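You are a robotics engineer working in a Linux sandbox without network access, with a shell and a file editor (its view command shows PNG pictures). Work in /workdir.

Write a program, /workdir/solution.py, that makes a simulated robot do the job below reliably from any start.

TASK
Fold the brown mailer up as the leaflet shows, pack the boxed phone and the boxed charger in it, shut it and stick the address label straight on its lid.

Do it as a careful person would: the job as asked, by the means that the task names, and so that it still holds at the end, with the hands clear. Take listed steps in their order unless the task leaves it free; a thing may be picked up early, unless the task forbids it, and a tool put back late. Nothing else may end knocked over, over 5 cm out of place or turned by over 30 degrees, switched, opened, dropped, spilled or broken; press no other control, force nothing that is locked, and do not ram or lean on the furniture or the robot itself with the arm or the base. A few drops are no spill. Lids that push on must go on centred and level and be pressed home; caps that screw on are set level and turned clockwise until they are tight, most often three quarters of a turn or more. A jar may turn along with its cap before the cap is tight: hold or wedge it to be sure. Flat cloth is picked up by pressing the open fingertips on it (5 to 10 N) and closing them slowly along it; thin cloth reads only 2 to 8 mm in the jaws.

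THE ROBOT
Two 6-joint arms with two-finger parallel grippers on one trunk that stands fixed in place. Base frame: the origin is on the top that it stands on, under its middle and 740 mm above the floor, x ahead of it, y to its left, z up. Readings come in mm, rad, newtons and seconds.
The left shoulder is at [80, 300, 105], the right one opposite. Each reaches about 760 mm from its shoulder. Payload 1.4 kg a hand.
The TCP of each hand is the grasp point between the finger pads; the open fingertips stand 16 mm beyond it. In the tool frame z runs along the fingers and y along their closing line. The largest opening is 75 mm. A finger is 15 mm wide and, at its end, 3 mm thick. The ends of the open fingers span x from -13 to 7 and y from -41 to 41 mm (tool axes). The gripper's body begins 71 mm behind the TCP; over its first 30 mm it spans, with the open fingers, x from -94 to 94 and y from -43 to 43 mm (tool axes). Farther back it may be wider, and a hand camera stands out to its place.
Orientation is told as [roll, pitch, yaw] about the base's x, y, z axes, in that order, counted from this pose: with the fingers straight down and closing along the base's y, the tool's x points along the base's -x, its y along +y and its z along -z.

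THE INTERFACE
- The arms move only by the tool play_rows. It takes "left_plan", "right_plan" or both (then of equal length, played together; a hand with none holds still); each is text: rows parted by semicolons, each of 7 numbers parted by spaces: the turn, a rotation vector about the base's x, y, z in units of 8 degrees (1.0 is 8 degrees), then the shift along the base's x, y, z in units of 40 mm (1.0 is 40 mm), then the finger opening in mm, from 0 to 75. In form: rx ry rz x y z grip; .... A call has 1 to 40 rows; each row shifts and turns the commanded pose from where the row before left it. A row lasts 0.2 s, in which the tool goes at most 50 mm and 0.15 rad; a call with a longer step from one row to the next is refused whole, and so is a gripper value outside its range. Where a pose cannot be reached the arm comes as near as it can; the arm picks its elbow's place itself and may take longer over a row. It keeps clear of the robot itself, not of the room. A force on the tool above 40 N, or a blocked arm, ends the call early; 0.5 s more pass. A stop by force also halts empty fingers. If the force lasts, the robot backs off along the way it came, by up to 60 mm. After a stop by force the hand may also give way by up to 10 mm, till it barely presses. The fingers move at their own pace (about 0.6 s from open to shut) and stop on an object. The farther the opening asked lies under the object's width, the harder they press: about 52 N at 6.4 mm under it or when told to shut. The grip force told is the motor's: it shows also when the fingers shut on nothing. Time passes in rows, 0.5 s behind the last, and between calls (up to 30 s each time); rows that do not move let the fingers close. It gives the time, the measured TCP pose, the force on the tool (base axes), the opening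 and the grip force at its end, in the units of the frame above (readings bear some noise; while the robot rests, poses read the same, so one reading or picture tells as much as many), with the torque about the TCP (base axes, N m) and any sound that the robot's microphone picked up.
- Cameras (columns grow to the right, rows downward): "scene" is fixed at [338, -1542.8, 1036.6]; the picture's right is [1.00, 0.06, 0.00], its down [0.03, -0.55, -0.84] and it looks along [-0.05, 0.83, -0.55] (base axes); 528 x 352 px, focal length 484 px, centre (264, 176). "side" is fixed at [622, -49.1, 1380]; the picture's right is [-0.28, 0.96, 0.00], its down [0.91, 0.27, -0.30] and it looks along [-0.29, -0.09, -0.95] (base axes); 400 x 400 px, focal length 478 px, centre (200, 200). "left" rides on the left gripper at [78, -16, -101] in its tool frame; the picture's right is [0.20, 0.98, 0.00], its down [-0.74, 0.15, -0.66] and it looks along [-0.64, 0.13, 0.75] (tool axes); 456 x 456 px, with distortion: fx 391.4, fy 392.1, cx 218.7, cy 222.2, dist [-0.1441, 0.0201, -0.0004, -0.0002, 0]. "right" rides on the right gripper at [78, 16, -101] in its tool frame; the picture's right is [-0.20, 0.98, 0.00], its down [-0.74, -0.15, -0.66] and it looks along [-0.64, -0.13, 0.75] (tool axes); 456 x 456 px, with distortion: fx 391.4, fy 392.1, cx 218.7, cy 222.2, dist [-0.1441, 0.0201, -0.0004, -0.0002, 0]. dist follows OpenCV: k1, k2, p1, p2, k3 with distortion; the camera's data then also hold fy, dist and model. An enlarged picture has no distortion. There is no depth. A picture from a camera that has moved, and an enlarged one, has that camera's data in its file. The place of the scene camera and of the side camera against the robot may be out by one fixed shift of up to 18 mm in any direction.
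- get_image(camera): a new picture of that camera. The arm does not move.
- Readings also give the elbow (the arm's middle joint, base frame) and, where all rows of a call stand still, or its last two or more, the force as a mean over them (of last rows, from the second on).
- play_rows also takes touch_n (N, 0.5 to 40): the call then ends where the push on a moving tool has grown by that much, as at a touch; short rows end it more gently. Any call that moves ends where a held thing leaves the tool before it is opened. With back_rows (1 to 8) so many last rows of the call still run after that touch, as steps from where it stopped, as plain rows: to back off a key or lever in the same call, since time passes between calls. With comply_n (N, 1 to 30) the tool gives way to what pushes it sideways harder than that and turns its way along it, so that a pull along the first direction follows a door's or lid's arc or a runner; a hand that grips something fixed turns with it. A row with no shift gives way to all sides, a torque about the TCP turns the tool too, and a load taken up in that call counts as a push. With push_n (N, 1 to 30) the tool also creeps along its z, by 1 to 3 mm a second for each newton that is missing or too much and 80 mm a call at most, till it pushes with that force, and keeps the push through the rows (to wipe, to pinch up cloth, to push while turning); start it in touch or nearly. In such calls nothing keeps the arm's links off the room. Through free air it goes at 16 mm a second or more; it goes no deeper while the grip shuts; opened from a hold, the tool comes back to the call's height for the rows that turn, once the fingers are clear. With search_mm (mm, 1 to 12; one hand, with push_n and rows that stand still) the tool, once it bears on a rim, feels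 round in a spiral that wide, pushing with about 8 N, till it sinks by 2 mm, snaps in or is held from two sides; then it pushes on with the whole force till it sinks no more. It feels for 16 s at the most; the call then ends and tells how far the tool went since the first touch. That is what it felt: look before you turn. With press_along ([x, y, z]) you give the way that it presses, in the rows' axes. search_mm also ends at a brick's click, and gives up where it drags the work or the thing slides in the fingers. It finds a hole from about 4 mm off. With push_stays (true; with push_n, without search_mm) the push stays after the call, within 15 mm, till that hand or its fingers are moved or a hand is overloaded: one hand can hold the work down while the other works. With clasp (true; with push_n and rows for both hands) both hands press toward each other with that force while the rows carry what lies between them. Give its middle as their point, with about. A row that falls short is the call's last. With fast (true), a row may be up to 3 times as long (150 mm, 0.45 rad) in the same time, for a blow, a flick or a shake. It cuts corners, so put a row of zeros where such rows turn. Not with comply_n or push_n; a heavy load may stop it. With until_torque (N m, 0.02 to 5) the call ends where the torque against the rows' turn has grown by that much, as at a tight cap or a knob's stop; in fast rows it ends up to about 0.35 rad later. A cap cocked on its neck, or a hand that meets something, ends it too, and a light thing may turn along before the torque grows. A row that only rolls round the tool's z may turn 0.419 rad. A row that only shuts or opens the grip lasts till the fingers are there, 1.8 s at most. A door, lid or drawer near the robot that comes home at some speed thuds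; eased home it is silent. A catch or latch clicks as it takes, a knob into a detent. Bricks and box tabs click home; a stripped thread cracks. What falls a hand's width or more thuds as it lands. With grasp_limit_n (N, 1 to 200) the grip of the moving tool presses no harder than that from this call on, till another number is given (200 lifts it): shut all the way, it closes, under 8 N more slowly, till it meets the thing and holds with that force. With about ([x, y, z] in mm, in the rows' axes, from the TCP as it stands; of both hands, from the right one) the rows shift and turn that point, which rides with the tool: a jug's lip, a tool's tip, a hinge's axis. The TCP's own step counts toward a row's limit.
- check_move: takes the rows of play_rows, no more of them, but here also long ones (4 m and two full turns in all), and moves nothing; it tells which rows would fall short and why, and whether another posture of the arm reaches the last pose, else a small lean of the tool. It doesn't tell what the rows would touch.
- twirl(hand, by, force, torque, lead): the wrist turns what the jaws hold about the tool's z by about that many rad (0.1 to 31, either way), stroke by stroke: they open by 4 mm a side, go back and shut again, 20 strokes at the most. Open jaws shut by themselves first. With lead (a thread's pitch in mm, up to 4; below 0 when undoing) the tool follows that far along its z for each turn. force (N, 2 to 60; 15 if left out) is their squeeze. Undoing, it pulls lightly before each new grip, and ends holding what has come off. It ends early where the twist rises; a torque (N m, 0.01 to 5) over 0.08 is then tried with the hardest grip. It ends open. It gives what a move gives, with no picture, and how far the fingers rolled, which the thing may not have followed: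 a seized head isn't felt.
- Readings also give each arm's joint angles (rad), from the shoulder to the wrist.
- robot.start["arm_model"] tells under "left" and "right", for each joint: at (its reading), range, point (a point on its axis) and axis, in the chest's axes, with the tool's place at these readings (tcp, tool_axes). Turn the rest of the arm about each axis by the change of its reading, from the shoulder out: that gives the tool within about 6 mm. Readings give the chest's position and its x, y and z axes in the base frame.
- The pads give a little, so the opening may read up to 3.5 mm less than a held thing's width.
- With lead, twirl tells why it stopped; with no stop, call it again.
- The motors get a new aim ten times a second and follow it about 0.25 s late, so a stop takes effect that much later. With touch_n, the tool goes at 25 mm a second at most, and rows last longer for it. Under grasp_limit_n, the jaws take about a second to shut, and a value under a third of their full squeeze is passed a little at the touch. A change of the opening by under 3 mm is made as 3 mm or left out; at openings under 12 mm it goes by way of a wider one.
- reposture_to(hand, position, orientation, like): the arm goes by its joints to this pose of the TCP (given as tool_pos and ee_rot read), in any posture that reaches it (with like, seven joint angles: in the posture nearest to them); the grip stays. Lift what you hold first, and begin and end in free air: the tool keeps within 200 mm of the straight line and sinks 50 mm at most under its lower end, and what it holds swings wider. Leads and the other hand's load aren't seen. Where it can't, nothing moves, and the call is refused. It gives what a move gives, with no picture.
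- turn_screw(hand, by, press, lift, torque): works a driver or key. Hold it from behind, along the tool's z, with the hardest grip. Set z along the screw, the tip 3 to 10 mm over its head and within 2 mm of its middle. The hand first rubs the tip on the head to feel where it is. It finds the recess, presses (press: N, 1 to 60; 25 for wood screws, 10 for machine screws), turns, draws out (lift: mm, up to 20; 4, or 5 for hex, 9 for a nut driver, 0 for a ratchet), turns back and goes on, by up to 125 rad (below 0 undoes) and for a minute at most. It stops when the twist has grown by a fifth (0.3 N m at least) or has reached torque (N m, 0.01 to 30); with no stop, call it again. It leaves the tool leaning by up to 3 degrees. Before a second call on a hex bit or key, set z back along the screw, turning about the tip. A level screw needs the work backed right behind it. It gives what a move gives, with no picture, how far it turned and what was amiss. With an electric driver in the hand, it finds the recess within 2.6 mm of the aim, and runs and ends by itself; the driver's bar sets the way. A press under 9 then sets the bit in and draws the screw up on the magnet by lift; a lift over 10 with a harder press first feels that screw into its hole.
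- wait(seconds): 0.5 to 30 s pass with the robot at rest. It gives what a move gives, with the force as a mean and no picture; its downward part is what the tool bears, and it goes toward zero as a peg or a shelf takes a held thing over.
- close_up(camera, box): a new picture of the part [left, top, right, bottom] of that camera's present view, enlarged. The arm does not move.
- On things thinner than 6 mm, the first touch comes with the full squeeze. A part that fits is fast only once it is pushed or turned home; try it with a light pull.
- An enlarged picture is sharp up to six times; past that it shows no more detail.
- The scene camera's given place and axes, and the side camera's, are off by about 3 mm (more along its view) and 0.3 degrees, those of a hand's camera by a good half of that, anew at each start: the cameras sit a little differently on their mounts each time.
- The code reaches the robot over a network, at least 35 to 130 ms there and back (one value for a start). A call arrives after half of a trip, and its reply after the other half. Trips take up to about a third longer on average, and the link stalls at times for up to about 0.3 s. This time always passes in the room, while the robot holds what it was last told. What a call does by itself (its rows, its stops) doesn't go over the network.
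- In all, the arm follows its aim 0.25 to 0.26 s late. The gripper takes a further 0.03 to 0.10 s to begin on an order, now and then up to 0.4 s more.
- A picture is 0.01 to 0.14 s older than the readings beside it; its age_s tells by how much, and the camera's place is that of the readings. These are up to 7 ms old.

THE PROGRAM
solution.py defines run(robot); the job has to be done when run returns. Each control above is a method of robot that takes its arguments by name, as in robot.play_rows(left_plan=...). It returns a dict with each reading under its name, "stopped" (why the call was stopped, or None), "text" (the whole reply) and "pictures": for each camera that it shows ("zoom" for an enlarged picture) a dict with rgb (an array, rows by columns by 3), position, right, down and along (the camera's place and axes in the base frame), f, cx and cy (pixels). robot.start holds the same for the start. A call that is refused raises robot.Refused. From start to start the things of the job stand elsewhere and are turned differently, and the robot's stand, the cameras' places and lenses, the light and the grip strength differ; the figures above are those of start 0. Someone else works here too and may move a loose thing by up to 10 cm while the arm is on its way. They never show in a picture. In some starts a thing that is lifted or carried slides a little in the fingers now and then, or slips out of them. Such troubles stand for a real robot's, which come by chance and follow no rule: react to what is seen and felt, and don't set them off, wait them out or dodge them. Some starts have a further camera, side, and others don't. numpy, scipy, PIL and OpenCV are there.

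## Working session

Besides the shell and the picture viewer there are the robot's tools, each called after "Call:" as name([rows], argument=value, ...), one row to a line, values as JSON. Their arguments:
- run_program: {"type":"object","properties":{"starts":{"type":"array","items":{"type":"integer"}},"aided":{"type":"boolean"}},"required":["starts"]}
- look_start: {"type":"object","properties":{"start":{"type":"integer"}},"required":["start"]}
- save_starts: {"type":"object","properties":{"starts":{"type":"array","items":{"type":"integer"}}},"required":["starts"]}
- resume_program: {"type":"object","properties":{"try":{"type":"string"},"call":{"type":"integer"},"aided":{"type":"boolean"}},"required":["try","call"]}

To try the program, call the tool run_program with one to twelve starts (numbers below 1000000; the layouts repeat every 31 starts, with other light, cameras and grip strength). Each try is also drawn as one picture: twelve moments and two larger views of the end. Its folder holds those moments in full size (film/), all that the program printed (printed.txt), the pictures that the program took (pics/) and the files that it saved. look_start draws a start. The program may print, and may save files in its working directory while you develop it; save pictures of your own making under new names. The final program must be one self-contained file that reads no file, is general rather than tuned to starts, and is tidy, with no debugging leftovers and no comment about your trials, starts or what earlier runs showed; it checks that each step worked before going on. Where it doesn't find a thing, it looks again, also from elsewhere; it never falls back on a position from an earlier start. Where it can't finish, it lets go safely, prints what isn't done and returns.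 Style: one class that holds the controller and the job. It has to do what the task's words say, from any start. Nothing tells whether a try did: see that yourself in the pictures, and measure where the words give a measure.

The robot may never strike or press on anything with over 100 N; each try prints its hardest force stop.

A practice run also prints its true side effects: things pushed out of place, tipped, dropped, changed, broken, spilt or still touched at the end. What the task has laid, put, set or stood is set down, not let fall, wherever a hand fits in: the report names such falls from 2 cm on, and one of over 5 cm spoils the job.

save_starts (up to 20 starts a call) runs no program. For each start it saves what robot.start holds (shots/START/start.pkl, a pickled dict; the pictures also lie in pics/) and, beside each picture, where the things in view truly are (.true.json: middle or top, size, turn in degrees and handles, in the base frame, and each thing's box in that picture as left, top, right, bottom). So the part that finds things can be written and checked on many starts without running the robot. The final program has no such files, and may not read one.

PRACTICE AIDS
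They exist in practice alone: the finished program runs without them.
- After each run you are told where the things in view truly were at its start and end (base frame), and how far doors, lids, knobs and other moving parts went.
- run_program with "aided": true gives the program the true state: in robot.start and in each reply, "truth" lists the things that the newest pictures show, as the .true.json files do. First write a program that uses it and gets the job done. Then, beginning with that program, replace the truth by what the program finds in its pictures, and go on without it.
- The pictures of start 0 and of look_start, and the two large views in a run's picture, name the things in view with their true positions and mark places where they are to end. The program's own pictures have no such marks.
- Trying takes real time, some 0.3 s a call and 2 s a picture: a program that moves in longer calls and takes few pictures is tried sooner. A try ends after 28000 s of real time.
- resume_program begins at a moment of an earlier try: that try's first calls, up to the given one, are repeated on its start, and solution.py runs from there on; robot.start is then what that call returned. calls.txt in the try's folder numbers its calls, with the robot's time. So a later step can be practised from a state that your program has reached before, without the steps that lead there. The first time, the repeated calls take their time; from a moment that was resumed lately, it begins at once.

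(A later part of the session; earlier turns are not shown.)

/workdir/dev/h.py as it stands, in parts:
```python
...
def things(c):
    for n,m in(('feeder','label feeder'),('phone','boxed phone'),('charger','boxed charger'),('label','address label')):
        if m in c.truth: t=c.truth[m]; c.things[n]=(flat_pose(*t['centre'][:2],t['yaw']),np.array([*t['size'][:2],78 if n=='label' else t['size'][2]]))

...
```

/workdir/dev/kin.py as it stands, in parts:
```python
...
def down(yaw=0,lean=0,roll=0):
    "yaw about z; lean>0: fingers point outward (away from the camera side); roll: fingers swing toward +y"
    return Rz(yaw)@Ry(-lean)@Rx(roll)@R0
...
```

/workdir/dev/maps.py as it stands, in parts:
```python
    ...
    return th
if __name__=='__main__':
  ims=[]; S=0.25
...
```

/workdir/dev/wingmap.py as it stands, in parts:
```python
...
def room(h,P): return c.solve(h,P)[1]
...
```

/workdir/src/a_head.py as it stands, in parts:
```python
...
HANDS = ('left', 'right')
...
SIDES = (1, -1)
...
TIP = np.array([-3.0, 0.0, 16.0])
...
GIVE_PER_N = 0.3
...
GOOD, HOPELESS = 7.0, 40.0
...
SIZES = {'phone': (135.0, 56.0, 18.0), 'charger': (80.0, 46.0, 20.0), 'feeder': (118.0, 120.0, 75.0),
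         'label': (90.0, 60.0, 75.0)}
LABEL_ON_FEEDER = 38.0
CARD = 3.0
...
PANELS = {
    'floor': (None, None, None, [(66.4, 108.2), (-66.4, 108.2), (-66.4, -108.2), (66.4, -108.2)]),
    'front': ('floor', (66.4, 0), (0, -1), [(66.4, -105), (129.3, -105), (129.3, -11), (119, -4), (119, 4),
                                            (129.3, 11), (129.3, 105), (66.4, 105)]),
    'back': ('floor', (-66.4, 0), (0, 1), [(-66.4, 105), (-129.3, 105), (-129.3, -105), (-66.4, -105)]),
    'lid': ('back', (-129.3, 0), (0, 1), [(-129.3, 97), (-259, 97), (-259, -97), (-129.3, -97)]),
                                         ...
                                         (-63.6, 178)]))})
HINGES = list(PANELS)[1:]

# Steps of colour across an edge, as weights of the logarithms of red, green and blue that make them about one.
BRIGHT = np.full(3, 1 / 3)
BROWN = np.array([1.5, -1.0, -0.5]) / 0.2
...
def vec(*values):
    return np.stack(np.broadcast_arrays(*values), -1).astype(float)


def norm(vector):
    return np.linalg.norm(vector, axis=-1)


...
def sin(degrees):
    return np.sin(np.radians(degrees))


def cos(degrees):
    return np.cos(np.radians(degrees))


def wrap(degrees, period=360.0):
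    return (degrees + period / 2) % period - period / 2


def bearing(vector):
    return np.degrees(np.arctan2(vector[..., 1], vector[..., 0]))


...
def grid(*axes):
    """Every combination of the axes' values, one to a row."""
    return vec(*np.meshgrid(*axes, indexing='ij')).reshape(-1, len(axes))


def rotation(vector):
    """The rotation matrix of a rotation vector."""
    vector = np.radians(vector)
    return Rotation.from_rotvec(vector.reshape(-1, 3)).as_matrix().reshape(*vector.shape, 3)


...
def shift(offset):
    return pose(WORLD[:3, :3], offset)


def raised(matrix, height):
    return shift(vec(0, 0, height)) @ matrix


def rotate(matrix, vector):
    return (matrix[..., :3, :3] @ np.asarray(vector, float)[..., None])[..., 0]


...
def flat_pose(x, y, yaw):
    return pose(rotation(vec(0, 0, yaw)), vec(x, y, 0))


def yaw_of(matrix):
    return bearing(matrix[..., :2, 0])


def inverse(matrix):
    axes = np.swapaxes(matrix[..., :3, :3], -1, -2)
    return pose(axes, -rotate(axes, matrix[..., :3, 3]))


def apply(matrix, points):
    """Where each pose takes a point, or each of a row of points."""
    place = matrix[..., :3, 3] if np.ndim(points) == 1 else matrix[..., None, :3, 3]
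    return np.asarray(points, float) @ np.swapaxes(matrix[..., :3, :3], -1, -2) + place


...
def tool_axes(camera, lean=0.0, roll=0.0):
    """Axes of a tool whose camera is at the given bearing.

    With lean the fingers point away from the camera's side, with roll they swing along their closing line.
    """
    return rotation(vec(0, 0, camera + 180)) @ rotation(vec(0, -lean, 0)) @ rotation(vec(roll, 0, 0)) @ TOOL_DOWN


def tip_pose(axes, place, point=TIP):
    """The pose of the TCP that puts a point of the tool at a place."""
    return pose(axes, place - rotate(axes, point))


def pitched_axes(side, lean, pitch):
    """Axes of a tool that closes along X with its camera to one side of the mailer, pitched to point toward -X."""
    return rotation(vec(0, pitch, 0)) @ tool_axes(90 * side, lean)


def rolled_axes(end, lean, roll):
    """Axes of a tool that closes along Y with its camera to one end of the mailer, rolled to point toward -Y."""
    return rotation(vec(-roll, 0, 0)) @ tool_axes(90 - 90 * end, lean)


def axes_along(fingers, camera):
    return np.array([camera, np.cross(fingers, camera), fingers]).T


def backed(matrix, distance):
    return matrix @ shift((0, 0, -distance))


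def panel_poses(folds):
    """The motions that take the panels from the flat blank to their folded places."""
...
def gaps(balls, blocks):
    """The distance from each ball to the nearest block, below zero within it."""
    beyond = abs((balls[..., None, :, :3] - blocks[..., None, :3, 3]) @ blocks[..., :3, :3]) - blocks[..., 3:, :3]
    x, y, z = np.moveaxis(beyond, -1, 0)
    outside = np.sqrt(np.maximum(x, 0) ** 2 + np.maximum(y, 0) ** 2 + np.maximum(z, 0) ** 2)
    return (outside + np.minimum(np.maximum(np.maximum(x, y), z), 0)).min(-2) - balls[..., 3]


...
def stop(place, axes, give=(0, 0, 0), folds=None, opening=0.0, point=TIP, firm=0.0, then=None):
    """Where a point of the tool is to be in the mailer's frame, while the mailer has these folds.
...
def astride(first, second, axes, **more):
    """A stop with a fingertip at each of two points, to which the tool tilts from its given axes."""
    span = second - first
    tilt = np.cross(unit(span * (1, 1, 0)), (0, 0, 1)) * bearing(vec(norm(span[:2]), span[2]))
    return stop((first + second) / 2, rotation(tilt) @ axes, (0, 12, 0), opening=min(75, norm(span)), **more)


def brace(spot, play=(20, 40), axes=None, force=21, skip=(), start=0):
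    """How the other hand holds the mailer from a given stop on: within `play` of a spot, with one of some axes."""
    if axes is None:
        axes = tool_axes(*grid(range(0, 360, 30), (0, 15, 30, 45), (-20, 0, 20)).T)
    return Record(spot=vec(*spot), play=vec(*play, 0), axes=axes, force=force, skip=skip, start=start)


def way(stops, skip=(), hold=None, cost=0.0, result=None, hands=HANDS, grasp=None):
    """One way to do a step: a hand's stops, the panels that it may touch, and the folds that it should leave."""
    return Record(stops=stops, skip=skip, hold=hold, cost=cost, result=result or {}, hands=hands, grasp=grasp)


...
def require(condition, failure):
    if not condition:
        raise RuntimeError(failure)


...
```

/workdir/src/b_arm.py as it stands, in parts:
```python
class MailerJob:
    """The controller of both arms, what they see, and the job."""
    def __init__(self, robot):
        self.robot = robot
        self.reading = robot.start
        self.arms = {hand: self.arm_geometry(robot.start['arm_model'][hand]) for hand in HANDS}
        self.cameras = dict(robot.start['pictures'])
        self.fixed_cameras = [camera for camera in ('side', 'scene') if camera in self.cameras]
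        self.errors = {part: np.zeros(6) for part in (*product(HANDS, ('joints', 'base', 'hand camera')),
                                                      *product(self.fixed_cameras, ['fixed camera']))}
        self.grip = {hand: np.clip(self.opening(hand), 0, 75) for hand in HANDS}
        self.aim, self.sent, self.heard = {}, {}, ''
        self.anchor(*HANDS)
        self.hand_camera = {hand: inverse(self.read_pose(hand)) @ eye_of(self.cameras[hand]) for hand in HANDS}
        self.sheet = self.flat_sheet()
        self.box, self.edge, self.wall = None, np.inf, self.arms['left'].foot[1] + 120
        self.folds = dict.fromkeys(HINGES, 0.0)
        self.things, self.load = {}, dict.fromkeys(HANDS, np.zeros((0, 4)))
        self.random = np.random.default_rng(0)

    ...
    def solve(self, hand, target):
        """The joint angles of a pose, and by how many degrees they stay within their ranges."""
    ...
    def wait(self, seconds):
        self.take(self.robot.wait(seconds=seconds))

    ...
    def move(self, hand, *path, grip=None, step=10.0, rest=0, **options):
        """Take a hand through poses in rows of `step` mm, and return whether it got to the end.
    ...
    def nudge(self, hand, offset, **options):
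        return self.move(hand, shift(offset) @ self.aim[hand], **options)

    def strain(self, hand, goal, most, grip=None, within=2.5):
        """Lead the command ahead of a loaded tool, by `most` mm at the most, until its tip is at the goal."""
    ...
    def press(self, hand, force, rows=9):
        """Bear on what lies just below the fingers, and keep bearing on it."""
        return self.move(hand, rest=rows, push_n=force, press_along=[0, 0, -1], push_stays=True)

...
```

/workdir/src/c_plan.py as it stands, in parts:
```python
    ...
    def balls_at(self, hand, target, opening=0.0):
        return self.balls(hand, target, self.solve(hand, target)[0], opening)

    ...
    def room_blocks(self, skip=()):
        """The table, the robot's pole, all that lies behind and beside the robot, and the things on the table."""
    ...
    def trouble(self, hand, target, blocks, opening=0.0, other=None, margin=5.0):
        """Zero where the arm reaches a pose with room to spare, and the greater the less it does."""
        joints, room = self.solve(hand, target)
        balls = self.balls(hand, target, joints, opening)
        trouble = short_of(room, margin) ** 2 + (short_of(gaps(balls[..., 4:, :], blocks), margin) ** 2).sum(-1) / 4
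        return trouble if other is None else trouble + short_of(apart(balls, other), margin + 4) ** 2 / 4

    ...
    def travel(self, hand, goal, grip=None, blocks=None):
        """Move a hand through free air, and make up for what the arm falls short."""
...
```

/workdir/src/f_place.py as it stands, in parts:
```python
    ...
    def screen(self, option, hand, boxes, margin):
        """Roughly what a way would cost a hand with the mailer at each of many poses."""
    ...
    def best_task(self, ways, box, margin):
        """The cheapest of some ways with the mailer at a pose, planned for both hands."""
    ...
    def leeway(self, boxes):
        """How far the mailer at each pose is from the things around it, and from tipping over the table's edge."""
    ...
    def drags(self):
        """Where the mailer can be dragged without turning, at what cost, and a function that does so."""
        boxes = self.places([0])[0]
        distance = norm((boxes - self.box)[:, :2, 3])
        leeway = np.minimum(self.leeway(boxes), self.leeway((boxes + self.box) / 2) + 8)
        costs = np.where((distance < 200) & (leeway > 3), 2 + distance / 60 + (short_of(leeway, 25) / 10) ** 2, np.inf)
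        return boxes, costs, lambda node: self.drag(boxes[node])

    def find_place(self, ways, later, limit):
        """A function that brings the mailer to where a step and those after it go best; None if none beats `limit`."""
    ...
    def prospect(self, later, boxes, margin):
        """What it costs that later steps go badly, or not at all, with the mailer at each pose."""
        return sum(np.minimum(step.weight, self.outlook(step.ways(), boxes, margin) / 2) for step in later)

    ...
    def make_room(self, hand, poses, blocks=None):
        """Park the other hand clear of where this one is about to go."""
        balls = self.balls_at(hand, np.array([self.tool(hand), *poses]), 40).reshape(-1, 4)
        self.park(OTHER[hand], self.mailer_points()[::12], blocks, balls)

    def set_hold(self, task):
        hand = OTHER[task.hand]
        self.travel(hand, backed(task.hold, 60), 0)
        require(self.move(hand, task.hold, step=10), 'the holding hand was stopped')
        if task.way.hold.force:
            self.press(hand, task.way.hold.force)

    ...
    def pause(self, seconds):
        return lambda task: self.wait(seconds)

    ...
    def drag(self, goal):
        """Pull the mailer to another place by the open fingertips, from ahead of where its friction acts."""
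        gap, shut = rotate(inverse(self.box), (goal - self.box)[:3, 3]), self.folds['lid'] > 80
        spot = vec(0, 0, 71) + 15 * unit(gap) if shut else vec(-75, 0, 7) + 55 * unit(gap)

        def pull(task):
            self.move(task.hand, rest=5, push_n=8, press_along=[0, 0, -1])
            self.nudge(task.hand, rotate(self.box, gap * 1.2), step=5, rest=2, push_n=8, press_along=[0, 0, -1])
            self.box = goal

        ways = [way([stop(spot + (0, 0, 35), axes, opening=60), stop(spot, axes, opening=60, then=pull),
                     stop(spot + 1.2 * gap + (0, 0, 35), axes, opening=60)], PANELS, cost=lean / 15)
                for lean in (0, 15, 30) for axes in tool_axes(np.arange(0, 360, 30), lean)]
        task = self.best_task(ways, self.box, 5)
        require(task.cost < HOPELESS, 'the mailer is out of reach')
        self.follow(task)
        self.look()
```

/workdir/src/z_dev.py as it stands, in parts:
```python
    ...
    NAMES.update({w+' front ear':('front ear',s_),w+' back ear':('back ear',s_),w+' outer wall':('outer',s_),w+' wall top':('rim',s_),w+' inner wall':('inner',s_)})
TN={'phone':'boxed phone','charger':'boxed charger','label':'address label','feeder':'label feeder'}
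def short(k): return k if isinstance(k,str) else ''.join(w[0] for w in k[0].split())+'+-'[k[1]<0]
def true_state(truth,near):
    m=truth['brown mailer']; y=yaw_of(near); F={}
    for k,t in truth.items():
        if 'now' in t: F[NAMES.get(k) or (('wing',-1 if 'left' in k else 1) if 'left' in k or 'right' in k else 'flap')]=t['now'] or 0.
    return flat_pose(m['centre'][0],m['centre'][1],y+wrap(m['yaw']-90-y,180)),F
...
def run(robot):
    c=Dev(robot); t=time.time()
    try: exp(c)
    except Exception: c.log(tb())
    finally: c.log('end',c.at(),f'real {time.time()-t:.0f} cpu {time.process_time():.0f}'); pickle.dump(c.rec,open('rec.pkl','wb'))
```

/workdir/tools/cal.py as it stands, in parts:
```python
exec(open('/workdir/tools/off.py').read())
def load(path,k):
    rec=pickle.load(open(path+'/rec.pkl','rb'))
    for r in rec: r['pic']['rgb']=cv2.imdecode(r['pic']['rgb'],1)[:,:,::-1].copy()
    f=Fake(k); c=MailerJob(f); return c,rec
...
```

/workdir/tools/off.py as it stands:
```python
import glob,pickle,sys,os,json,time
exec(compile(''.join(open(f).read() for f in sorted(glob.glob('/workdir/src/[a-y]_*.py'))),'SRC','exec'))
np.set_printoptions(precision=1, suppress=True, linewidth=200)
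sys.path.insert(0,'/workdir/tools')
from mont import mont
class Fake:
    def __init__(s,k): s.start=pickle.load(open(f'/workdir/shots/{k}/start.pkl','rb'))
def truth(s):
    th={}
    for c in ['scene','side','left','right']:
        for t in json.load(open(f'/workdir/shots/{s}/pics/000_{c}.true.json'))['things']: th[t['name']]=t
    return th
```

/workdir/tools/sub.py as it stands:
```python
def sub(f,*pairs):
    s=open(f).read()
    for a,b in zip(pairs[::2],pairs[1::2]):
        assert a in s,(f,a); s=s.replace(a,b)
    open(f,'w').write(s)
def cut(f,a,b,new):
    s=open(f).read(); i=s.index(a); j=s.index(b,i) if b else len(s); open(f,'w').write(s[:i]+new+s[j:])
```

```bash
cd /workdir && python3 - <<'E'
import sys; sys.path.insert(0,'tools')
from sub import *
sub('src/f_place.py',"opening=60)], PANELS, cost=lean / 15)","opening=60)], ['lid'] * shut, cost=lean / 15)")
sub('src/a_head.py',"HINGES = list(PANELS)[1:]\n","""HINGES = list(PANELS)[1:]
WALLS = {1: 'front', -1: 'back'}
LID = ['lid', 'flap', ('wing', 1), ('wing', -1)]
""",
"def backed(","""def wall_point(end, angle, radius, y, behind=0.0):
    \"\"\"A point of the front or the back wall folded by an angle, or so far behind its outer face.\"\"\"
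    return vec(end * (66.4 + radius * cos(angle) + behind * sin(angle)), y,
               CARD / 2 + radius * sin(angle) - behind * cos(angle))


def lid_point(rise, short, y, above=CARD / 2):
    \"\"\"A point over the lid, so far short of its end, when it rises at an angle from the upright back wall.\"\"\"
    return vec(-66.4, y, 64.5) + rotate(rotation(vec(0, -rise, 0)), (129.7 - short, 0, above))


def backed(""")
E
cat > src/g_fold.py <<'E'

    # ---------------------------------------------------------------- folding

    def riding(self, name, folds, place, axes, give, **more):
        """A stop that is given in the flat blank's frame and rides with a panel."""
        panel = panel_poses({**self.folds, **folds})[name]
        return stop(apply(panel, place), panel[:3, :3] @ axes, give, folds, **more)

    def bear(self, end, task):
        """Press a leaning wall nearly flat and keep it there, so that it springs back to upright."""
        for _ in range(12):
            force = rotate(inverse(self.box), self.force(task.hand))
            tip = apply(inverse(self.box), self.tip(task.hand)) + GIVE_PER_N * force
            angle = bearing(vec(end * tip[0] - 66.4, tip[2] - CARD / 2))
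            if angle > 156 or norm(force) > 28:
                break
            self.nudge(task.hand, 1.3 * rotate(self.box, wall_point(end, min(158, angle + 8), 50, tip[1]) - tip), step=4)
        self.wait(10)

    def front_ways(self):
        """Hook a fingertip under the front wall, where it hangs over the table's edge, and raise it."""
        for side, y in product(SIDES, (-80, -45, 45, 80)):
            def at(place, angle):
                return stop(place, tool_axes(180, 0.3 * angle - 35, side * (45 - 0.1 * angle)), (10, 10, 10),
                            {'front': angle}, point=(6, 0, 16))
            stops = [at(place, 0) for place in ((160, y, 30), (150, y, -15), (116, y, -15))]
            stops += [at(wall_point(1, a, 48, y) - (14 * sin(a), 0, 1.5), a) for a in range(0, 121, 20)]
            stops[-1].then = self.pause(2)
            stops += [at(wall_point(1, 80, 60, y, 12), 68), at(wall_point(1, 70, 85, y, 25), 68)]
            yield way(stops, ['front', ('front ear', 1), ('front ear', -1)], brace((-20, y / 2, 7), (25, 60)),
                      abs(y) / 60, {'front': 68})

    def back_ways(self):
        """At the table's edge, bend the lid up out of the way; then raise the back wall and fold it far over.

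        The other hand stands in the lid's way, which keeps the lid from falling into the mailer.
        """
        for side, lean in product(SIDES, (0, 15, 30)):
            def at(x, y, z, pitch=56, then=None):
                return stop((x, -side * y, z), pitched_axes(side, lean, -pitch), (10, 10, 10), then=then)

            def under_lid(a, r, then=None):
                return at(10 * (a > 80) - 126 - r * cos(a), 57, 22 * min(1, a / 100) + r * sin(a), then=then)

            stops = [at(-345, 57, 25), at(-340, 57, -18), at(-292, 57, -18),
                     *map(under_lid, (10, 30, 50, 64, 90), (160, 148, 130, 112, 98)),
                     under_lid(120, 92, self.pause(3)), under_lid(60, 95)] * (self.folds['lid'] < 40)
            stops += [at(-175, 82, 30), at(-155, 82, -10), at(-110, 82, -10)]
            stops += [at(-66.4 - 44 * cos(a) + 10 * sin(a), np.interp(a, (25, 100), (82, 35)), 44 * sin(a))
                      for a in (25, 45, 65, 85, 100, 115)]
            stops += [at(-24.5, 35, 37.7, 45, partial(self.bear, -1)), at(-45, 35, 43, 45), at(-115, 35, 43, 50)]
            touched = ['back', ('back ear', 1), ('back ear', -1), *LID]
            axes = pitched_axes(*grid(SIDES, (0, 15, 30, 42), [12]).T)
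            yield way(stops, touched, brace((28, 0, 7), (0, 30), axes, skip=touched), lean / 20,
                      {'back': 90, 'lid': -22, ('back ear', 1): -38, ('back ear', -1): -38})

    def crease_ways(self, end):
        """Fold a raised wall far over from its outer face."""
        name = WALLS[end]
        for side, lean, y in product(SIDES, (0, 20), (-25, 25)):
            def at(place, angle, then=None):
                return stop(place, pitched_axes(side, lean, 52 * end), (10, 12, 12), {name: min(angle, 90)}, then=then)
            start = self.folds[name]
            clear = at(wall_point(end, start, 50, y, 35) + (0, 0, 10), start)
            stops = [at(wall_point(end, a, 50, y, -2), a) for a in np.linspace(start, 135, 5)]
            stops[-1].then = partial(self.bear, end)
            stops = [clear, *stops, *[at(wall_point(end, a, 50, y, 2), 90) for a in (130, 105, 80)], clear]
            touched = [name, (name + ' ear', 1), (name + ' ear', -1), *LID * (end < 0)]
            hold = brace((-22, y, 7), (8, 30)) if end > 0 else brace(
                (28, y, 7), (0, 30), pitched_axes(*grid(SIDES, (0, 15, 30, 42), [12]).T), skip=touched)
            yield way(stops, touched, hold, lean / 20, {name: 92, (name + ' ear', 1): -35, (name + ' ear', -1): -35})

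    def ear_ways(self, end, side):
        """Push an ear round from its outer face, far beyond square."""
        name = (WALLS[end] + ' ear', side)
        start = min(0, self.folds[name])
        for camera in SIDES:
            def at(angle, radius=50, height=None, behind=4, fold=None, **more):
                height = height or np.interp(angle, (60, 130), (16, 24))
                place = apply(panel_poses({name[0][:-4]: 90, name: angle})[name],
                              (end * (66.4 + height), side * (104.8 + radius), -behind))
                axes = rolled_axes(camera, 20, side * np.interp(fold or angle, (60, 130), (52, 25)))
                return stop(place, axes, (10, 15, 20), **more)
            stops = [at(start, 60, 70, 32), at(start, behind=28), *map(at, np.linspace(start, 150, 8)[:-1]),
                     at(150, firm=15, then=self.pause(10)), at(125), at(100), at(80, 50, 75, fold=130)]
            yield way(stops, [name], brace((10, -40 * side, 7), (20, 30)), camera < 0, {name: 90})

    def side_ways(self, side):
        """Raise a side from beyond the table's edge, and roll its inner wall down with one finger on each wall."""
        walls = [(part, side) for part in ('outer', 'rim', 'inner')]
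        for camera in SIDES:
            def at(x, y, z, roll=54, **more):
                return stop((camera * x, side * y, z), rolled_axes(camera, 25, side * roll), (0, 12, 0), **more)

            def around(inner, outer, **more):
                points = [vec(15 * camera, side * y, z) for y, z in (inner, outer)]
                return astride(*points, rolled_axes(camera, 25, 0), **more)

            stops = [at(-15, 265, 25), at(-15, 260, -12), at(-15, 212, -12)]
            stops += [at(min(15, 0.6 * a - 15), 108.2 + 103 * cos(a) - 14 * sin(a) * (a < 60), 1.5 + 103 * sin(a))
                      for a in (10, 30, 50, 70, 88)]
            if self.folds['outer', side] > 25:
                stops = [around((130, 135), (180, 80)), around((100, 115), (150, 60))]
            stops += [around(*pair, firm=15) for pair in (
                ((84, 94), (124, 54)), ((72, 78), (115, 44)), ((69, 62), (112, 40)), ((71, 44), (112, 33)),
                ((78, 27), (112, 22)), ((84, 15), (112, 14)))]
            stops += [at(15, 103, 21, 0, opening=17, firm=1), at(15, 105.5, 29, 0, opening=8, firm=1),
                      at(15, 105, 34, 0, opening=24, firm=1, then=self.latch), at(15, 105, 95, 0, opening=30)]
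            yield way(stops, walls + [('front ear', side), ('back ear', side)], brace((10, -40 * side, 7), (20, 30)),
                      camera < 0, dict(zip(walls, (90, 81, 99))))

    def latch(self, task):
        """Stroke the double wall downward in a light grip until its tabs click."""
        start = self.aim[task.hand]
        for squeeze in (4, 2, 10):
            if 'click' in self.heard:
                break
            self.move(task.hand, grip=0, rest=6, grasp_limit_n=squeeze)
            self.nudge(task.hand, (0, 0, -18), step=2)
            self.move(task.hand, grip=20)
            self.move(task.hand, start, step=6)
        self.move(task.hand, grip=30, grasp_limit_n=200)

    def flap_ways(self):
        """Pinch the flap from its end and turn it far over."""
        start, lid = self.folds['flap'], self.folds['lid']
        for side, slant in product(SIDES, (65, 50)):
            axes = axes_along(vec(cos(slant), -side * sin(slant), 0), vec(sin(slant), side * cos(slant), 0))

            def at(angle, opening=0, back=0, then=None):
                return self.riding('flap', {'flap': angle, 'lid': lid - angle / 10},
                                   (-273, 45 * side, 1.5) - back * axes[:, 2], axes,
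                                   (10, 15, 10) if back else (0, 5, 0), opening=opening, then=then)
            stops = [at(start, 36, 70), at(start, 36), *map(at, np.linspace(start, 122, 8)[:-1]),
                     at(122, then=self.pause(10)), at(105), at(88), at(70), at(70, 30), at(70, 30, 62)]
            yield way(stops, ['flap', 'lid'], brace((20, -55 * side, 7), (10, 15)), (65 - slant) / 15, {'flap': 70})

    def wing_ways(self, side):
        """Pinch a wing and turn it square; then nip it nearly flat against the lid."""
        name = ('wing', side)
        start = self.folds[name]

        def axes(slant, tilt):
            return rotation((side * tilt, 0, 0)) @ axes_along(vec(cos(slant), -side * sin(slant), 0),
                                                              vec(sin(slant), side * cos(slant), 0))

        def pinch(angle, opening=3, back=0, tilt=0):
            place = vec(-188, 116 * side, 1.5 + back * tilt / 100) - back * axes(85, 0)[:, 2]
            return self.riding(name, {name: angle}, place, axes(85, tilt), (8, 10, 0) if back else (0, 6, 0),
                               opening=opening)

        def nip(y, opening, tilt, **more):
            return self.riding('lid', {}, (-195, side * y, opening / 2 - 6), axes(80, tilt), (6, 8, 0),
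                               opening=opening, **more)

        stops = [pinch(start, 40, 50, 12), pinch(start, 40, 0, 12), pinch(start, 3, 0, 12),
                 *map(pinch, (*np.linspace(start, 98, 7)[1:], 80, 55)), pinch(55, 30), pinch(55, 30, 50)] * (start < 45)
        stops += [nip(150, 33 if start < 65 else 60, 12), nip(60, 33 if start < 65 else 60, 6),
                  nip(60, 12, 0, firm=1, then=self.pause(3)), nip(60, 75, 6), nip(120, 75, 12), nip(150, 75, 18)]
        yield way(stops, [name, 'lid'], brace((20, -55 * side, 7), (10, 15)), 0, {name: 92})

    def shut_ways(self):
        """Crease the lid; then, with the other hand behind the mailer, curl the flap in and press the lid down."""
        start, flap = 90 - self.folds['lid'], self.folds['flap']
        for side, lean in product(SIDES, (0, 12)):
            def over(rise, above, short=32, then=None):
                axes = pitched_axes(side, lean + 10, np.interp(rise, (10, 111), (-15, -48)))
                return stop(lid_point(rise, short, 0, above), axes, (6, 15, 10), {'lid': 90 - rise}, then=then)

            def around(rise, curl=120, above=0, slope=None, opening=None, **more):
                first = lid_point(rise, 32, 0, 1.5 + above)
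                span = lid_point(rise, 0, 0, 0) + rotate(rotation(vec(0, curl - rise, 0)), (36, 0, 1.5)) - first
                if slope is not None:
                    span = (opening or norm(span)) * vec(cos(slope), 0, sin(slope))
                return astride(first, first + span, pitched_axes(side, lean, 0), folds={'lid': 90 - rise}, **more)

            stops = [over(start, 25, -30), over(start, 18),
                     *[over(a, np.interp(a, (38, 80), (1.5, 4))) for a in np.linspace(start, 10, 8)[:-1]],
                     over(10, 1.5, then=self.pause(6)), over(25, 1.5), over(40, 2), over(50, 25)] * (start > 60)
            rest = min(start, 51)
            stops.append(around(rest, above=25, slope=rest - 48, opening=75, then=self.set_hold if stops else None))
            hold = brace((-70, 0, 36), (0, 40), pitched_axes(*grid(SIDES, (0, 20, 35), [-35]).T), 0, ['back'],
                         len(stops) - 1)
            stops += [around(rise, curl, firm=25) for rise, curl in ((38, flap), (37, 92), (34, 120), (26, 120), (19, 120))]
            stops += [around(17, slope=-15, firm=1), around(10, slope=5, firm=25),
                      around(1, slope=5, firm=25, then=lambda task: self.press(task.hand, 8, 6)),
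                      around(1, above=40, slope=5)]
            yield way(stops, ['front', *LID], hold, lean / 12, {'lid': 90, 'flap': 90})
E
cat > src/h_job.py <<'E'

    # ---------------------------------------------------------------- packing and labelling

    def able_hands(self, target, opening):
        blocks = np.array(self.room_blocks())
        return [hand for hand in HANDS if self.trouble(hand, target, blocks, opening, margin=3) < 2]

    def pack_ways(self, name):
        """Set a boxed thing across the mailer's floor, or on the phone."""
        base = CARD + SIZES['phone'][2] * (name != 'phone')
        width = SIZES[name][1]
        for end, lean in product(SIDES, (0, 14, 28)):
            grasp = tip_pose(tool_axes(90 - 90 * end, lean), vec(12 * end, 0, 5))
            hands = self.able_hands(self.things[name] @ grasp, 75)
            for side in SIDES:
                def at(height, give, opening=width - 6, then=None):
                    return stop((5, 16 * side, base + 5 + height), tool_axes(90 * side, lean), give, opening=opening,
                                then=then)
                stops = [at(95, (12, 15, 0)), at(45, (5, 8, 0)), at(3, (0, 0, 0), then=partial(self.set_down, name)),
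                         at(1, (0, 0, 0), width + 12), at(45, (5, 8, 0), width + 12), at(80, (12, 15, 0), width + 12)]
                yield way(stops, cost=lean / 14, hands=hands, grasp=grasp)

    def pick_up(self, name, task):
        """Take a boxed thing by its long sides, and return whether it is held."""
        hand, grasp, width = task.hand, task.way.grasp, SIZES[name][1]
        for _ in range(3):
            goal = self.things[name] @ grasp
            above = raised(backed(goal, 25), 25)
            self.make_room(hand, [above])
            self.travel(hand, above, 75)
            self.look_at(name, hand)
            if norm((self.things[name] @ grasp - goal)[:3, 3]) < 12:
                break
        goal = self.things[name] @ grasp
        if self.move(hand, backed(goal, 25), goal, step=8) and self.strain(hand, goal, 8, within=1.5):
            self.move(hand, grip=width - 6, rest=2)
        held = abs(self.opening(hand) - width + 1) < 4
        self.move(hand, backed(goal, 25), raised(above, 10), grip=None if held else 75, step=8)
        if held:
            ends = np.outer(np.linspace(-0.5, 0.5, 5), (SIZES[name][0] - width / 2, 0, 0)) + (0, 0, 9)
            self.load[hand] = vec(*apply(inverse(grasp), ends).T, width / 2)
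            del self.things[name]
        return held

    def set_down(self, name, task):
        self.move(task.hand, rest=3, push_n=3, press_along=[0, 0, -1])
        if abs(self.opening(task.hand) - SIZES[name][1] + 1) < 4:
            self.packed.append(name)
        self.move(task.hand, grip=SIZES[name][1] + 12)
        self.load[task.hand] = self.load[task.hand][:0]

    def pack(self, name, task):
        if self.pick_up(name, task):
            self.follow(task)

    def label_ways(self):
        """Lay the label on the lid from the end that the fingers hold; the other hand sticks it down."""
        for side, slant in product(SIDES, (0, 20)):
            def grasp(tilt, height):
                axes = rotation((0, 0, -side * slant)) @ axes_along(vec(0, side * cos(tilt), -sin(tilt)), (-1, 0, 0))
                return tip_pose(axes, vec(36, -16 * side, height), (0, 0, 16))

            grasps = [(tilt, hand) for tilt in (25, 30, 35, 40, 45)
                      for hand in self.able_hands(self.things['label'] @ grasp(tilt, 73), 26)]
            for hand, tilt, yaw in product(HANDS, (28, 40), (0, 180)):
                frame = flat_pose(0, 20, yaw) @ shift((0, 0, 66))

                def at(x, y, z, give=(0, 0, 0), **more):
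                    target = frame @ shift((x, -side * y, z)) @ grasp(tilt, 6)
                    return stop(apply(target, TIP), target[:3, :3], give, **more)

                hang = 46 * sin(tilt)
                stops = [at(0, 0, 75, (15, 15, 15)), at(0, 0, hang + 8, firm=8), at(0, 0, hang - 8, firm=8),
                         at(0, 2, 0, firm=8, then=self.stick), at(0, 2, 5, opening=12, firm=1),
                         at(24, 32, 11, opening=12, firm=1), at(24, 32, 35, (10, 10, 10), opening=12)]
                hold = brace(apply(frame, (-18, 8 * side, 4)), (6, 6), force=5, skip=['lid'], start=3)
                for first in [first for first, able in grasps if able == hand][:1]:
                    yield way(stops, ['lid'], hold, (first / 30) ** 2 + (tilt / 30) ** 2 + slant / 20, hands=[hand],
                              grasp=grasp(first, 73))

    def stick(self, task):
        self.set_hold(task)
        self.packed.append('label')
        self.load[task.hand] = self.load[task.hand][:0]

    def label(self, task):
        """Pinch the label where it overhangs the feeder, peel it off, and lay it on."""
        hand, grasp = task.hand, task.way.grasp
        aside = shift(vec(25, np.copysign(25, grasp[1, 3]), 5)) @ grasp
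        self.make_room(hand, [self.things['label'] @ aside])
        self.travel(hand, self.things['label'] @ aside, 30)
        self.look_at('label', hand)
        frame = self.things.pop('label')
        self.move(hand, frame @ grasp, step=6)
        self.strain(hand, frame @ grasp, 8, within=1)
        self.move(hand, grip=0, rest=2)
        self.move(hand, *frame @ shift([(5, 0, 12), (5, 0, 27), (15, 0, 47), (35, 0, 70)]) @ grasp, step=4)
        self.load[hand] = vec(*apply(inverse(grasp), [(-20, 0, 70), (15, 0, 70)]).T, 38)
        self.follow(task)

    # ---------------------------------------------------------------- the job

    def stages(self):
        """The steps in their order; those of one stage are best done with the mailer in one place."""
        def step(name, ways, done, run=self.follow, weight=5):
            return Record(name=name, ways=lambda: list(ways()), done=done, run=run, weight=weight)

        def fold(name, ways, hinge, least, weight=5):
            return step(name, ways, lambda: self.folds[hinge] > least, weight=weight)

        yield [fold('raise the front wall', self.front_ways, 'front', 50)]
        yield [fold('raise the back wall', self.back_ways, 'back', 45),
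               *[fold(f'crease the {WALLS[end]} wall', partial(self.crease_ways, end), WALLS[end], 81, 3 + 2 * end)
                 for end in (-1, 1)]]
        for side in SIDES[::-1 if yaw_of(self.box) > 0 else 1]:
            yield [*[fold('fold an ear in', partial(self.ear_ways, end, side), (WALLS[end] + ' ear', side), 75)
                     for end in SIDES], fold('roll a side wall in', partial(self.side_ways, side), ('inner', side), 80, 9)]
        yield [fold('fold the flap', self.flap_ways, 'flap', 55),
               *[fold('fold a wing', partial(self.wing_ways, side), ('wing', side), 80) for side in SIDES]]
        yield [*[step(f'pack the {name}', partial(self.pack_ways, name), partial(self.packed.count, name),
                      partial(self.pack, name), 9) for name in ('phone', 'charger')],
               fold('shut the lid', self.shut_ways, 'lid', 82, 12),
               step('stick the label on', self.label_ways, partial(self.packed.count, 'label'), self.label, 20)]

    def carry_out(self, step, later):
        """Do a step until it is seen to be done, moving the mailer first where that helps."""
        tries, moves = 0, 0
        while not step.done():
            require(tries < 3, 'it failed three times')
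            ways = step.ways()
            task = self.best_task(ways, self.box, 5)
            cost = task.cost + np.sum(self.prospect(later, self.box[None], 5))
            bring = cost > GOOD * (1 + moves) and moves < 5 and self.find_place(ways, later, min(cost, 2 * HOPELESS))
            if bring:
                moves += 1
                bring()
                continue
            require(task.cost < HOPELESS, 'the arms find no way to do it')
            tries += 1
            self.heard = ''
            step.run(task)
            self.look()

    def work(self):
        self.survey()
        for stage in self.stages():
            for k, step in enumerate(stage):
                self.carry_out(step, [later for later in stage[k + 1:] if not later.done()])
E
python3 - <<'E'
import sys; sys.path.insert(0,'/workdir/tools')
from sub import *
sub('/workdir/src/b_arm.py',"        self.things, self.load = {},","        self.things, self.packed, self.load = {}, [],")
E
cat > tools/sim.py <<'E'
# planning-only simulation: python3 tools/sim.py K...
exec(open('/workdir/tools/off.py').read())
WALL={0:632,4:728,6:780,13:636,19:540,21:648,30:572,7:480}
def xyy(M): return np.r_[M[:2,3],yaw_of(M)].round()
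class Sim(MailerJob):
    def __init__(s,k):
        super().__init__(Fake(k)); t=truth(k); m=t['brown mailer']; s.k=k; s.out=[]
        s.box=flat_pose(*m['centre'][:2],wrap(m['yaw']-90,180)); s.edge={6:365,15:365,13:398}.get(k,410); s.wall=WALL.get(k,436)
        for n,q,d in(('phone','boxed phone',0),('charger','boxed charger',0),('label','address label',90)):
            x=t[q]; s.things[n]=flat_pose(*x['centre'][:2],x['yaw']-d+90*(n!='label' and x['size'][1]>x['size'][0]))
        s.things['feeder']=s.things['label']@shift((-LABEL_ON_FEEDER,0,0))
    def survey(s): pass
    def look(s): pass
    def carry(s,hand,grip,boxes): s.box=boxes[-1]; s.out.append(f'C{hand[0]}{xyy(s.box)}'); return True
    def drag(s,goal):
        s.real=False; MailerJob.drag(s,goal); s.box=goal; s.out.append(f'D{xyy(s.box)}')
    def follow(s,task): s.folds.update(task.way.result); s.out.append(f'{s.name}:{task.hand[0]}{task.cost:.0f}'); s.last=task
    def pack(s,name,task): s.follow(task); s.packed.append(name); del s.things[name]
    def label(s,task): s.follow(task); s.packed.append('label')
    def carry_out(s,step,later):
        s.name=''.join(w[:4] for w in step.name.split() if w not in('the','a','an','in','on','wall'))[-8:]; MailerJob.carry_out(s,step,later)
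if __name__=='__main__':
  for k in map(int,sys.argv[1:]):
    c=Sim(k); t=time.time()
    try: c.work()
    except RuntimeError as e: c.out.append(f'!!{c.name} {e}')
    print(k,f'{time.time()-t:.0f}s',' '.join(c.out).replace('.','').replace('[ ','[').replace('  ',' ').replace('  ',' '),flush=True)
E
export OMP_NUM_THREADS=1; timeout 500 python3 tools/sim.py 13 1
```

```text
13 27s raisfron:l0 D[307 17 2] raisfron:l2 Cr[322 -193 -98] raisback:l0 creafron:r0 Cr[307 17 -148] foldear:r0 foldear:r4 rollside:r0 Cr[307 -73 152] foldear:l0 foldear:l4 rollside:l1 Cr[307 -103 -178] foldflap:l0 Cr[277 17 -158] foldwing:r1 Cr[262 -103 162] foldwing:l0 packphon:r2 !!packchar the arms find no way to do it
1 0s !!raisfron the arms find no way to do it
```

```bash
cd /workdir && export OMP_NUM_THREADS=1; cat > /tmp/t.py <<'E'
import sys; sys.argv=['x']; __name__='x'
exec(open('/workdir/tools/sim.py').read())
c=Sim(1); b,cost,_=c.drags(); print(len(b),np.isfinite(cost).sum(),c.leeway(c.box[None]))
ways=list(c.front_ways()); ok=np.isfinite(cost)
for w in ways:
  for h in HANDS:
    sc=c.screen(w,h,b[ok],9); print(h,w.stops[0].place,sc.min().round(1),xyy(b[ok][sc.argmin()]))
c=Sim(13)
for w in c.pack_ways('charger'): print(w.hands,[ (c.solve(h,c.things['charger']@w.grasp)[1].round(),gaps(c.balls_at(h,c.things['charger']@w.grasp,75),np.array(c.room_blocks()))[4:].min().round()) for h in HANDS])
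E
python3 /tmp/t.py
```

```text
61 61 [32.5]
left [160. -80.  30.] 127684.8 [ 218. -226.    1.]
right [160. -80.  30.] 232.4 [ 293. -196.    1.]
left [160. -45.  30.] 102220.3 [ 218. -226.    1.]
right [160. -45.  30.] 104.4 [ 308. -196.    1.]
left [160.  45.  30.] 53794.6 [ 218. -226.    1.]
right [160.  45.  30.] 86.7 [ 323. -256.    1.]
left [160.  80.  30.] 40550.1 [ 218. -226.    1.]
right [160.  80.  30.] 59.9 [ 353. -196.    1.]
left [160. -80.  30.] 2016.4 [ 293. -196.    1.]
right [160. -80.  30.] 66.8 [ 308. -286.    1.]
left [160. -45.  30.] 822.9 [ 293. -196.    1.]
right [160. -45.  30.] 78.6 [ 308. -316.    1.]
left [160.  45.  30.] 120.6 [ 293. -196.    1.]
right [160.  45.  30.] 492.1 [ 293. -316.    1.]
left [160.  80.  30.] 127.4 [ 308. -256.    1.]
right [160.  80.  30.] 840.8 [ 278. -316.    1.]
[] [(np.float64(-220.0), np.float64(11.0)), (np.float64(-1.0), np.float64(20.0))]
[] [(np.float64(-220.0), np.float64(11.0)), (np.float64(-1.0), np.float64(20.0))]
[] [(np.float64(-156.0), np.float64(15.0)), (np.float64(-5.0), np.float64(-1.0))]
[] [(np.float64(-156.0), np.float64(15.0)), (np.float64(-5.0), np.float64(-1.0))]
[] [(np.float64(-96.0), np.float64(9.0)), (np.float64(-10.0), np.float64(-41.0))]
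[] [(np.float64(-96.0), np.float64(9.0)), (np.float64(-10.0), np.float64(-41.0))]
[] [(np.float64(-161.0), np.float64(16.0)), (np.float64(-9.0), np.float64(-1.0))]
[] [(np.float64(-161.0), np.float64(16.0)), (np.float64(-9.0), np.float64(-1.0))]
[] [(np.float64(-226.0), np.float64(12.0)), (np.float64(-18.0), np.float64(19.0))]
[] [(np.float64(-226.0), np.float64(12.0)), (np.float64(-18.0), np.float64(19.0))]
[] [(np.float64(-293.0), np.float64(9.0)), (np.float64(-30.0), np.float64(17.0))]
[] [(np.float64(-293.0), np.float64(9.0)), (np.float64(-30.0), np.float64(17.0))]
```

```bash
cd /workdir && export OMP_NUM_THREADS=1; cat > /tmp/t.py <<'E'
import sys; sys.argv=['x']; __name__='x'
exec(open('/workdir/tools/sim.py').read())
for k in range(31):
  c=Sim(k); o=[]
  for n in('phone','charger'):
    g=grid(SIDES,(-20,-10,0,10,20,30,40),(-12,-6,0,6,12),(-10,0,12,22)); G=tip_pose(tool_axes(90-90*g[:,0],g[:,1],g[:,2]),vec(g[:,3]*g[:,0],0,5))
    best=[]
    for h in HANDS:
      P=c.things[n]@G; room=c.solve(h,P)[1]; tr=c.trouble(h,P,np.array(c.room_blocks([n])),75,margin=4)
      cost=tr+(g[:,1]/20)**2+(g[:,2]/5)**2+((g[:,3]-8)/15)**2; i=cost.argmin(); best.append((cost[i].round(1),h[0],g[i].tolist(),room[i].round()))
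    if min(best)[0]>0.5: o.append(f'{n} {xyy(c.things[n])} {min(best)}')
  if o: print(k,*o)
c=Sim(13); print(np.degrees(c.arms['right'].range))
for r in(90,110,125,144,170,200): 
  print(r,[ (l,np.degrees(c.solve('right',tip_pose(tool_axes(180,l),vec(80+r,-300,5)))[0][1:4]).round().tolist()) for l in(-30,-15,0,15)])
E
python3 /tmp/t.py | sed 's/np.float64//g'
```

```text
4 charger [ 154. -248.   93.] ((1.1), 'l', [1.0, 20.0, 0.0, 12.0], (7.0))
21 charger [ 171. -386.  -81.] ((1.3), 'r', [-1.0, -20.0, 0.0, 0.0], (5.0))
[[-148.  -88.    2.  -88.    2. -118.]
 [ 173.  118.  175.   88.  178.  118.]]
90 [(-30, [12.0, 130.0, 68.0]), (-15, [-5.0, 139.0, 61.0]), (0, [-24.0, 147.0, 56.0]), (15, [-45.0, 155.0, 55.0])]
110 [(-30, [16.0, 125.0, 69.0]), (-15, [-0.0, 134.0, 61.0]), (0, [-18.0, 144.0, 54.0]), (15, [-38.0, 153.0, 50.0])]
125 [(-30, [19.0, 121.0, 70.0]), (-15, [3.0, 131.0, 61.0]), (0, [-14.0, 141.0, 53.0]), (15, [-34.0, 152.0, 47.0])]
144 [(-30, [22.0, 116.0, 72.0]), (-15, [7.0, 127.0, 61.0]), (0, [-10.0, 138.0, 52.0]), (15, [-28.0, 149.0, 44.0])]
170 [(-30, [27.0, 109.0, 74.0]), (-15, [12.0, 121.0, 62.0]), (0, [-4.0, 133.0, 51.0]), (15, [-21.0, 145.0, 41.0])]
200 [(-30, [33.0, 100.0, 78.0]), (-15, [18.0, 113.0, 64.0]), (0, [3.0, 126.0, 51.0]), (15, [-13.0, 140.0, 38.0])]
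```

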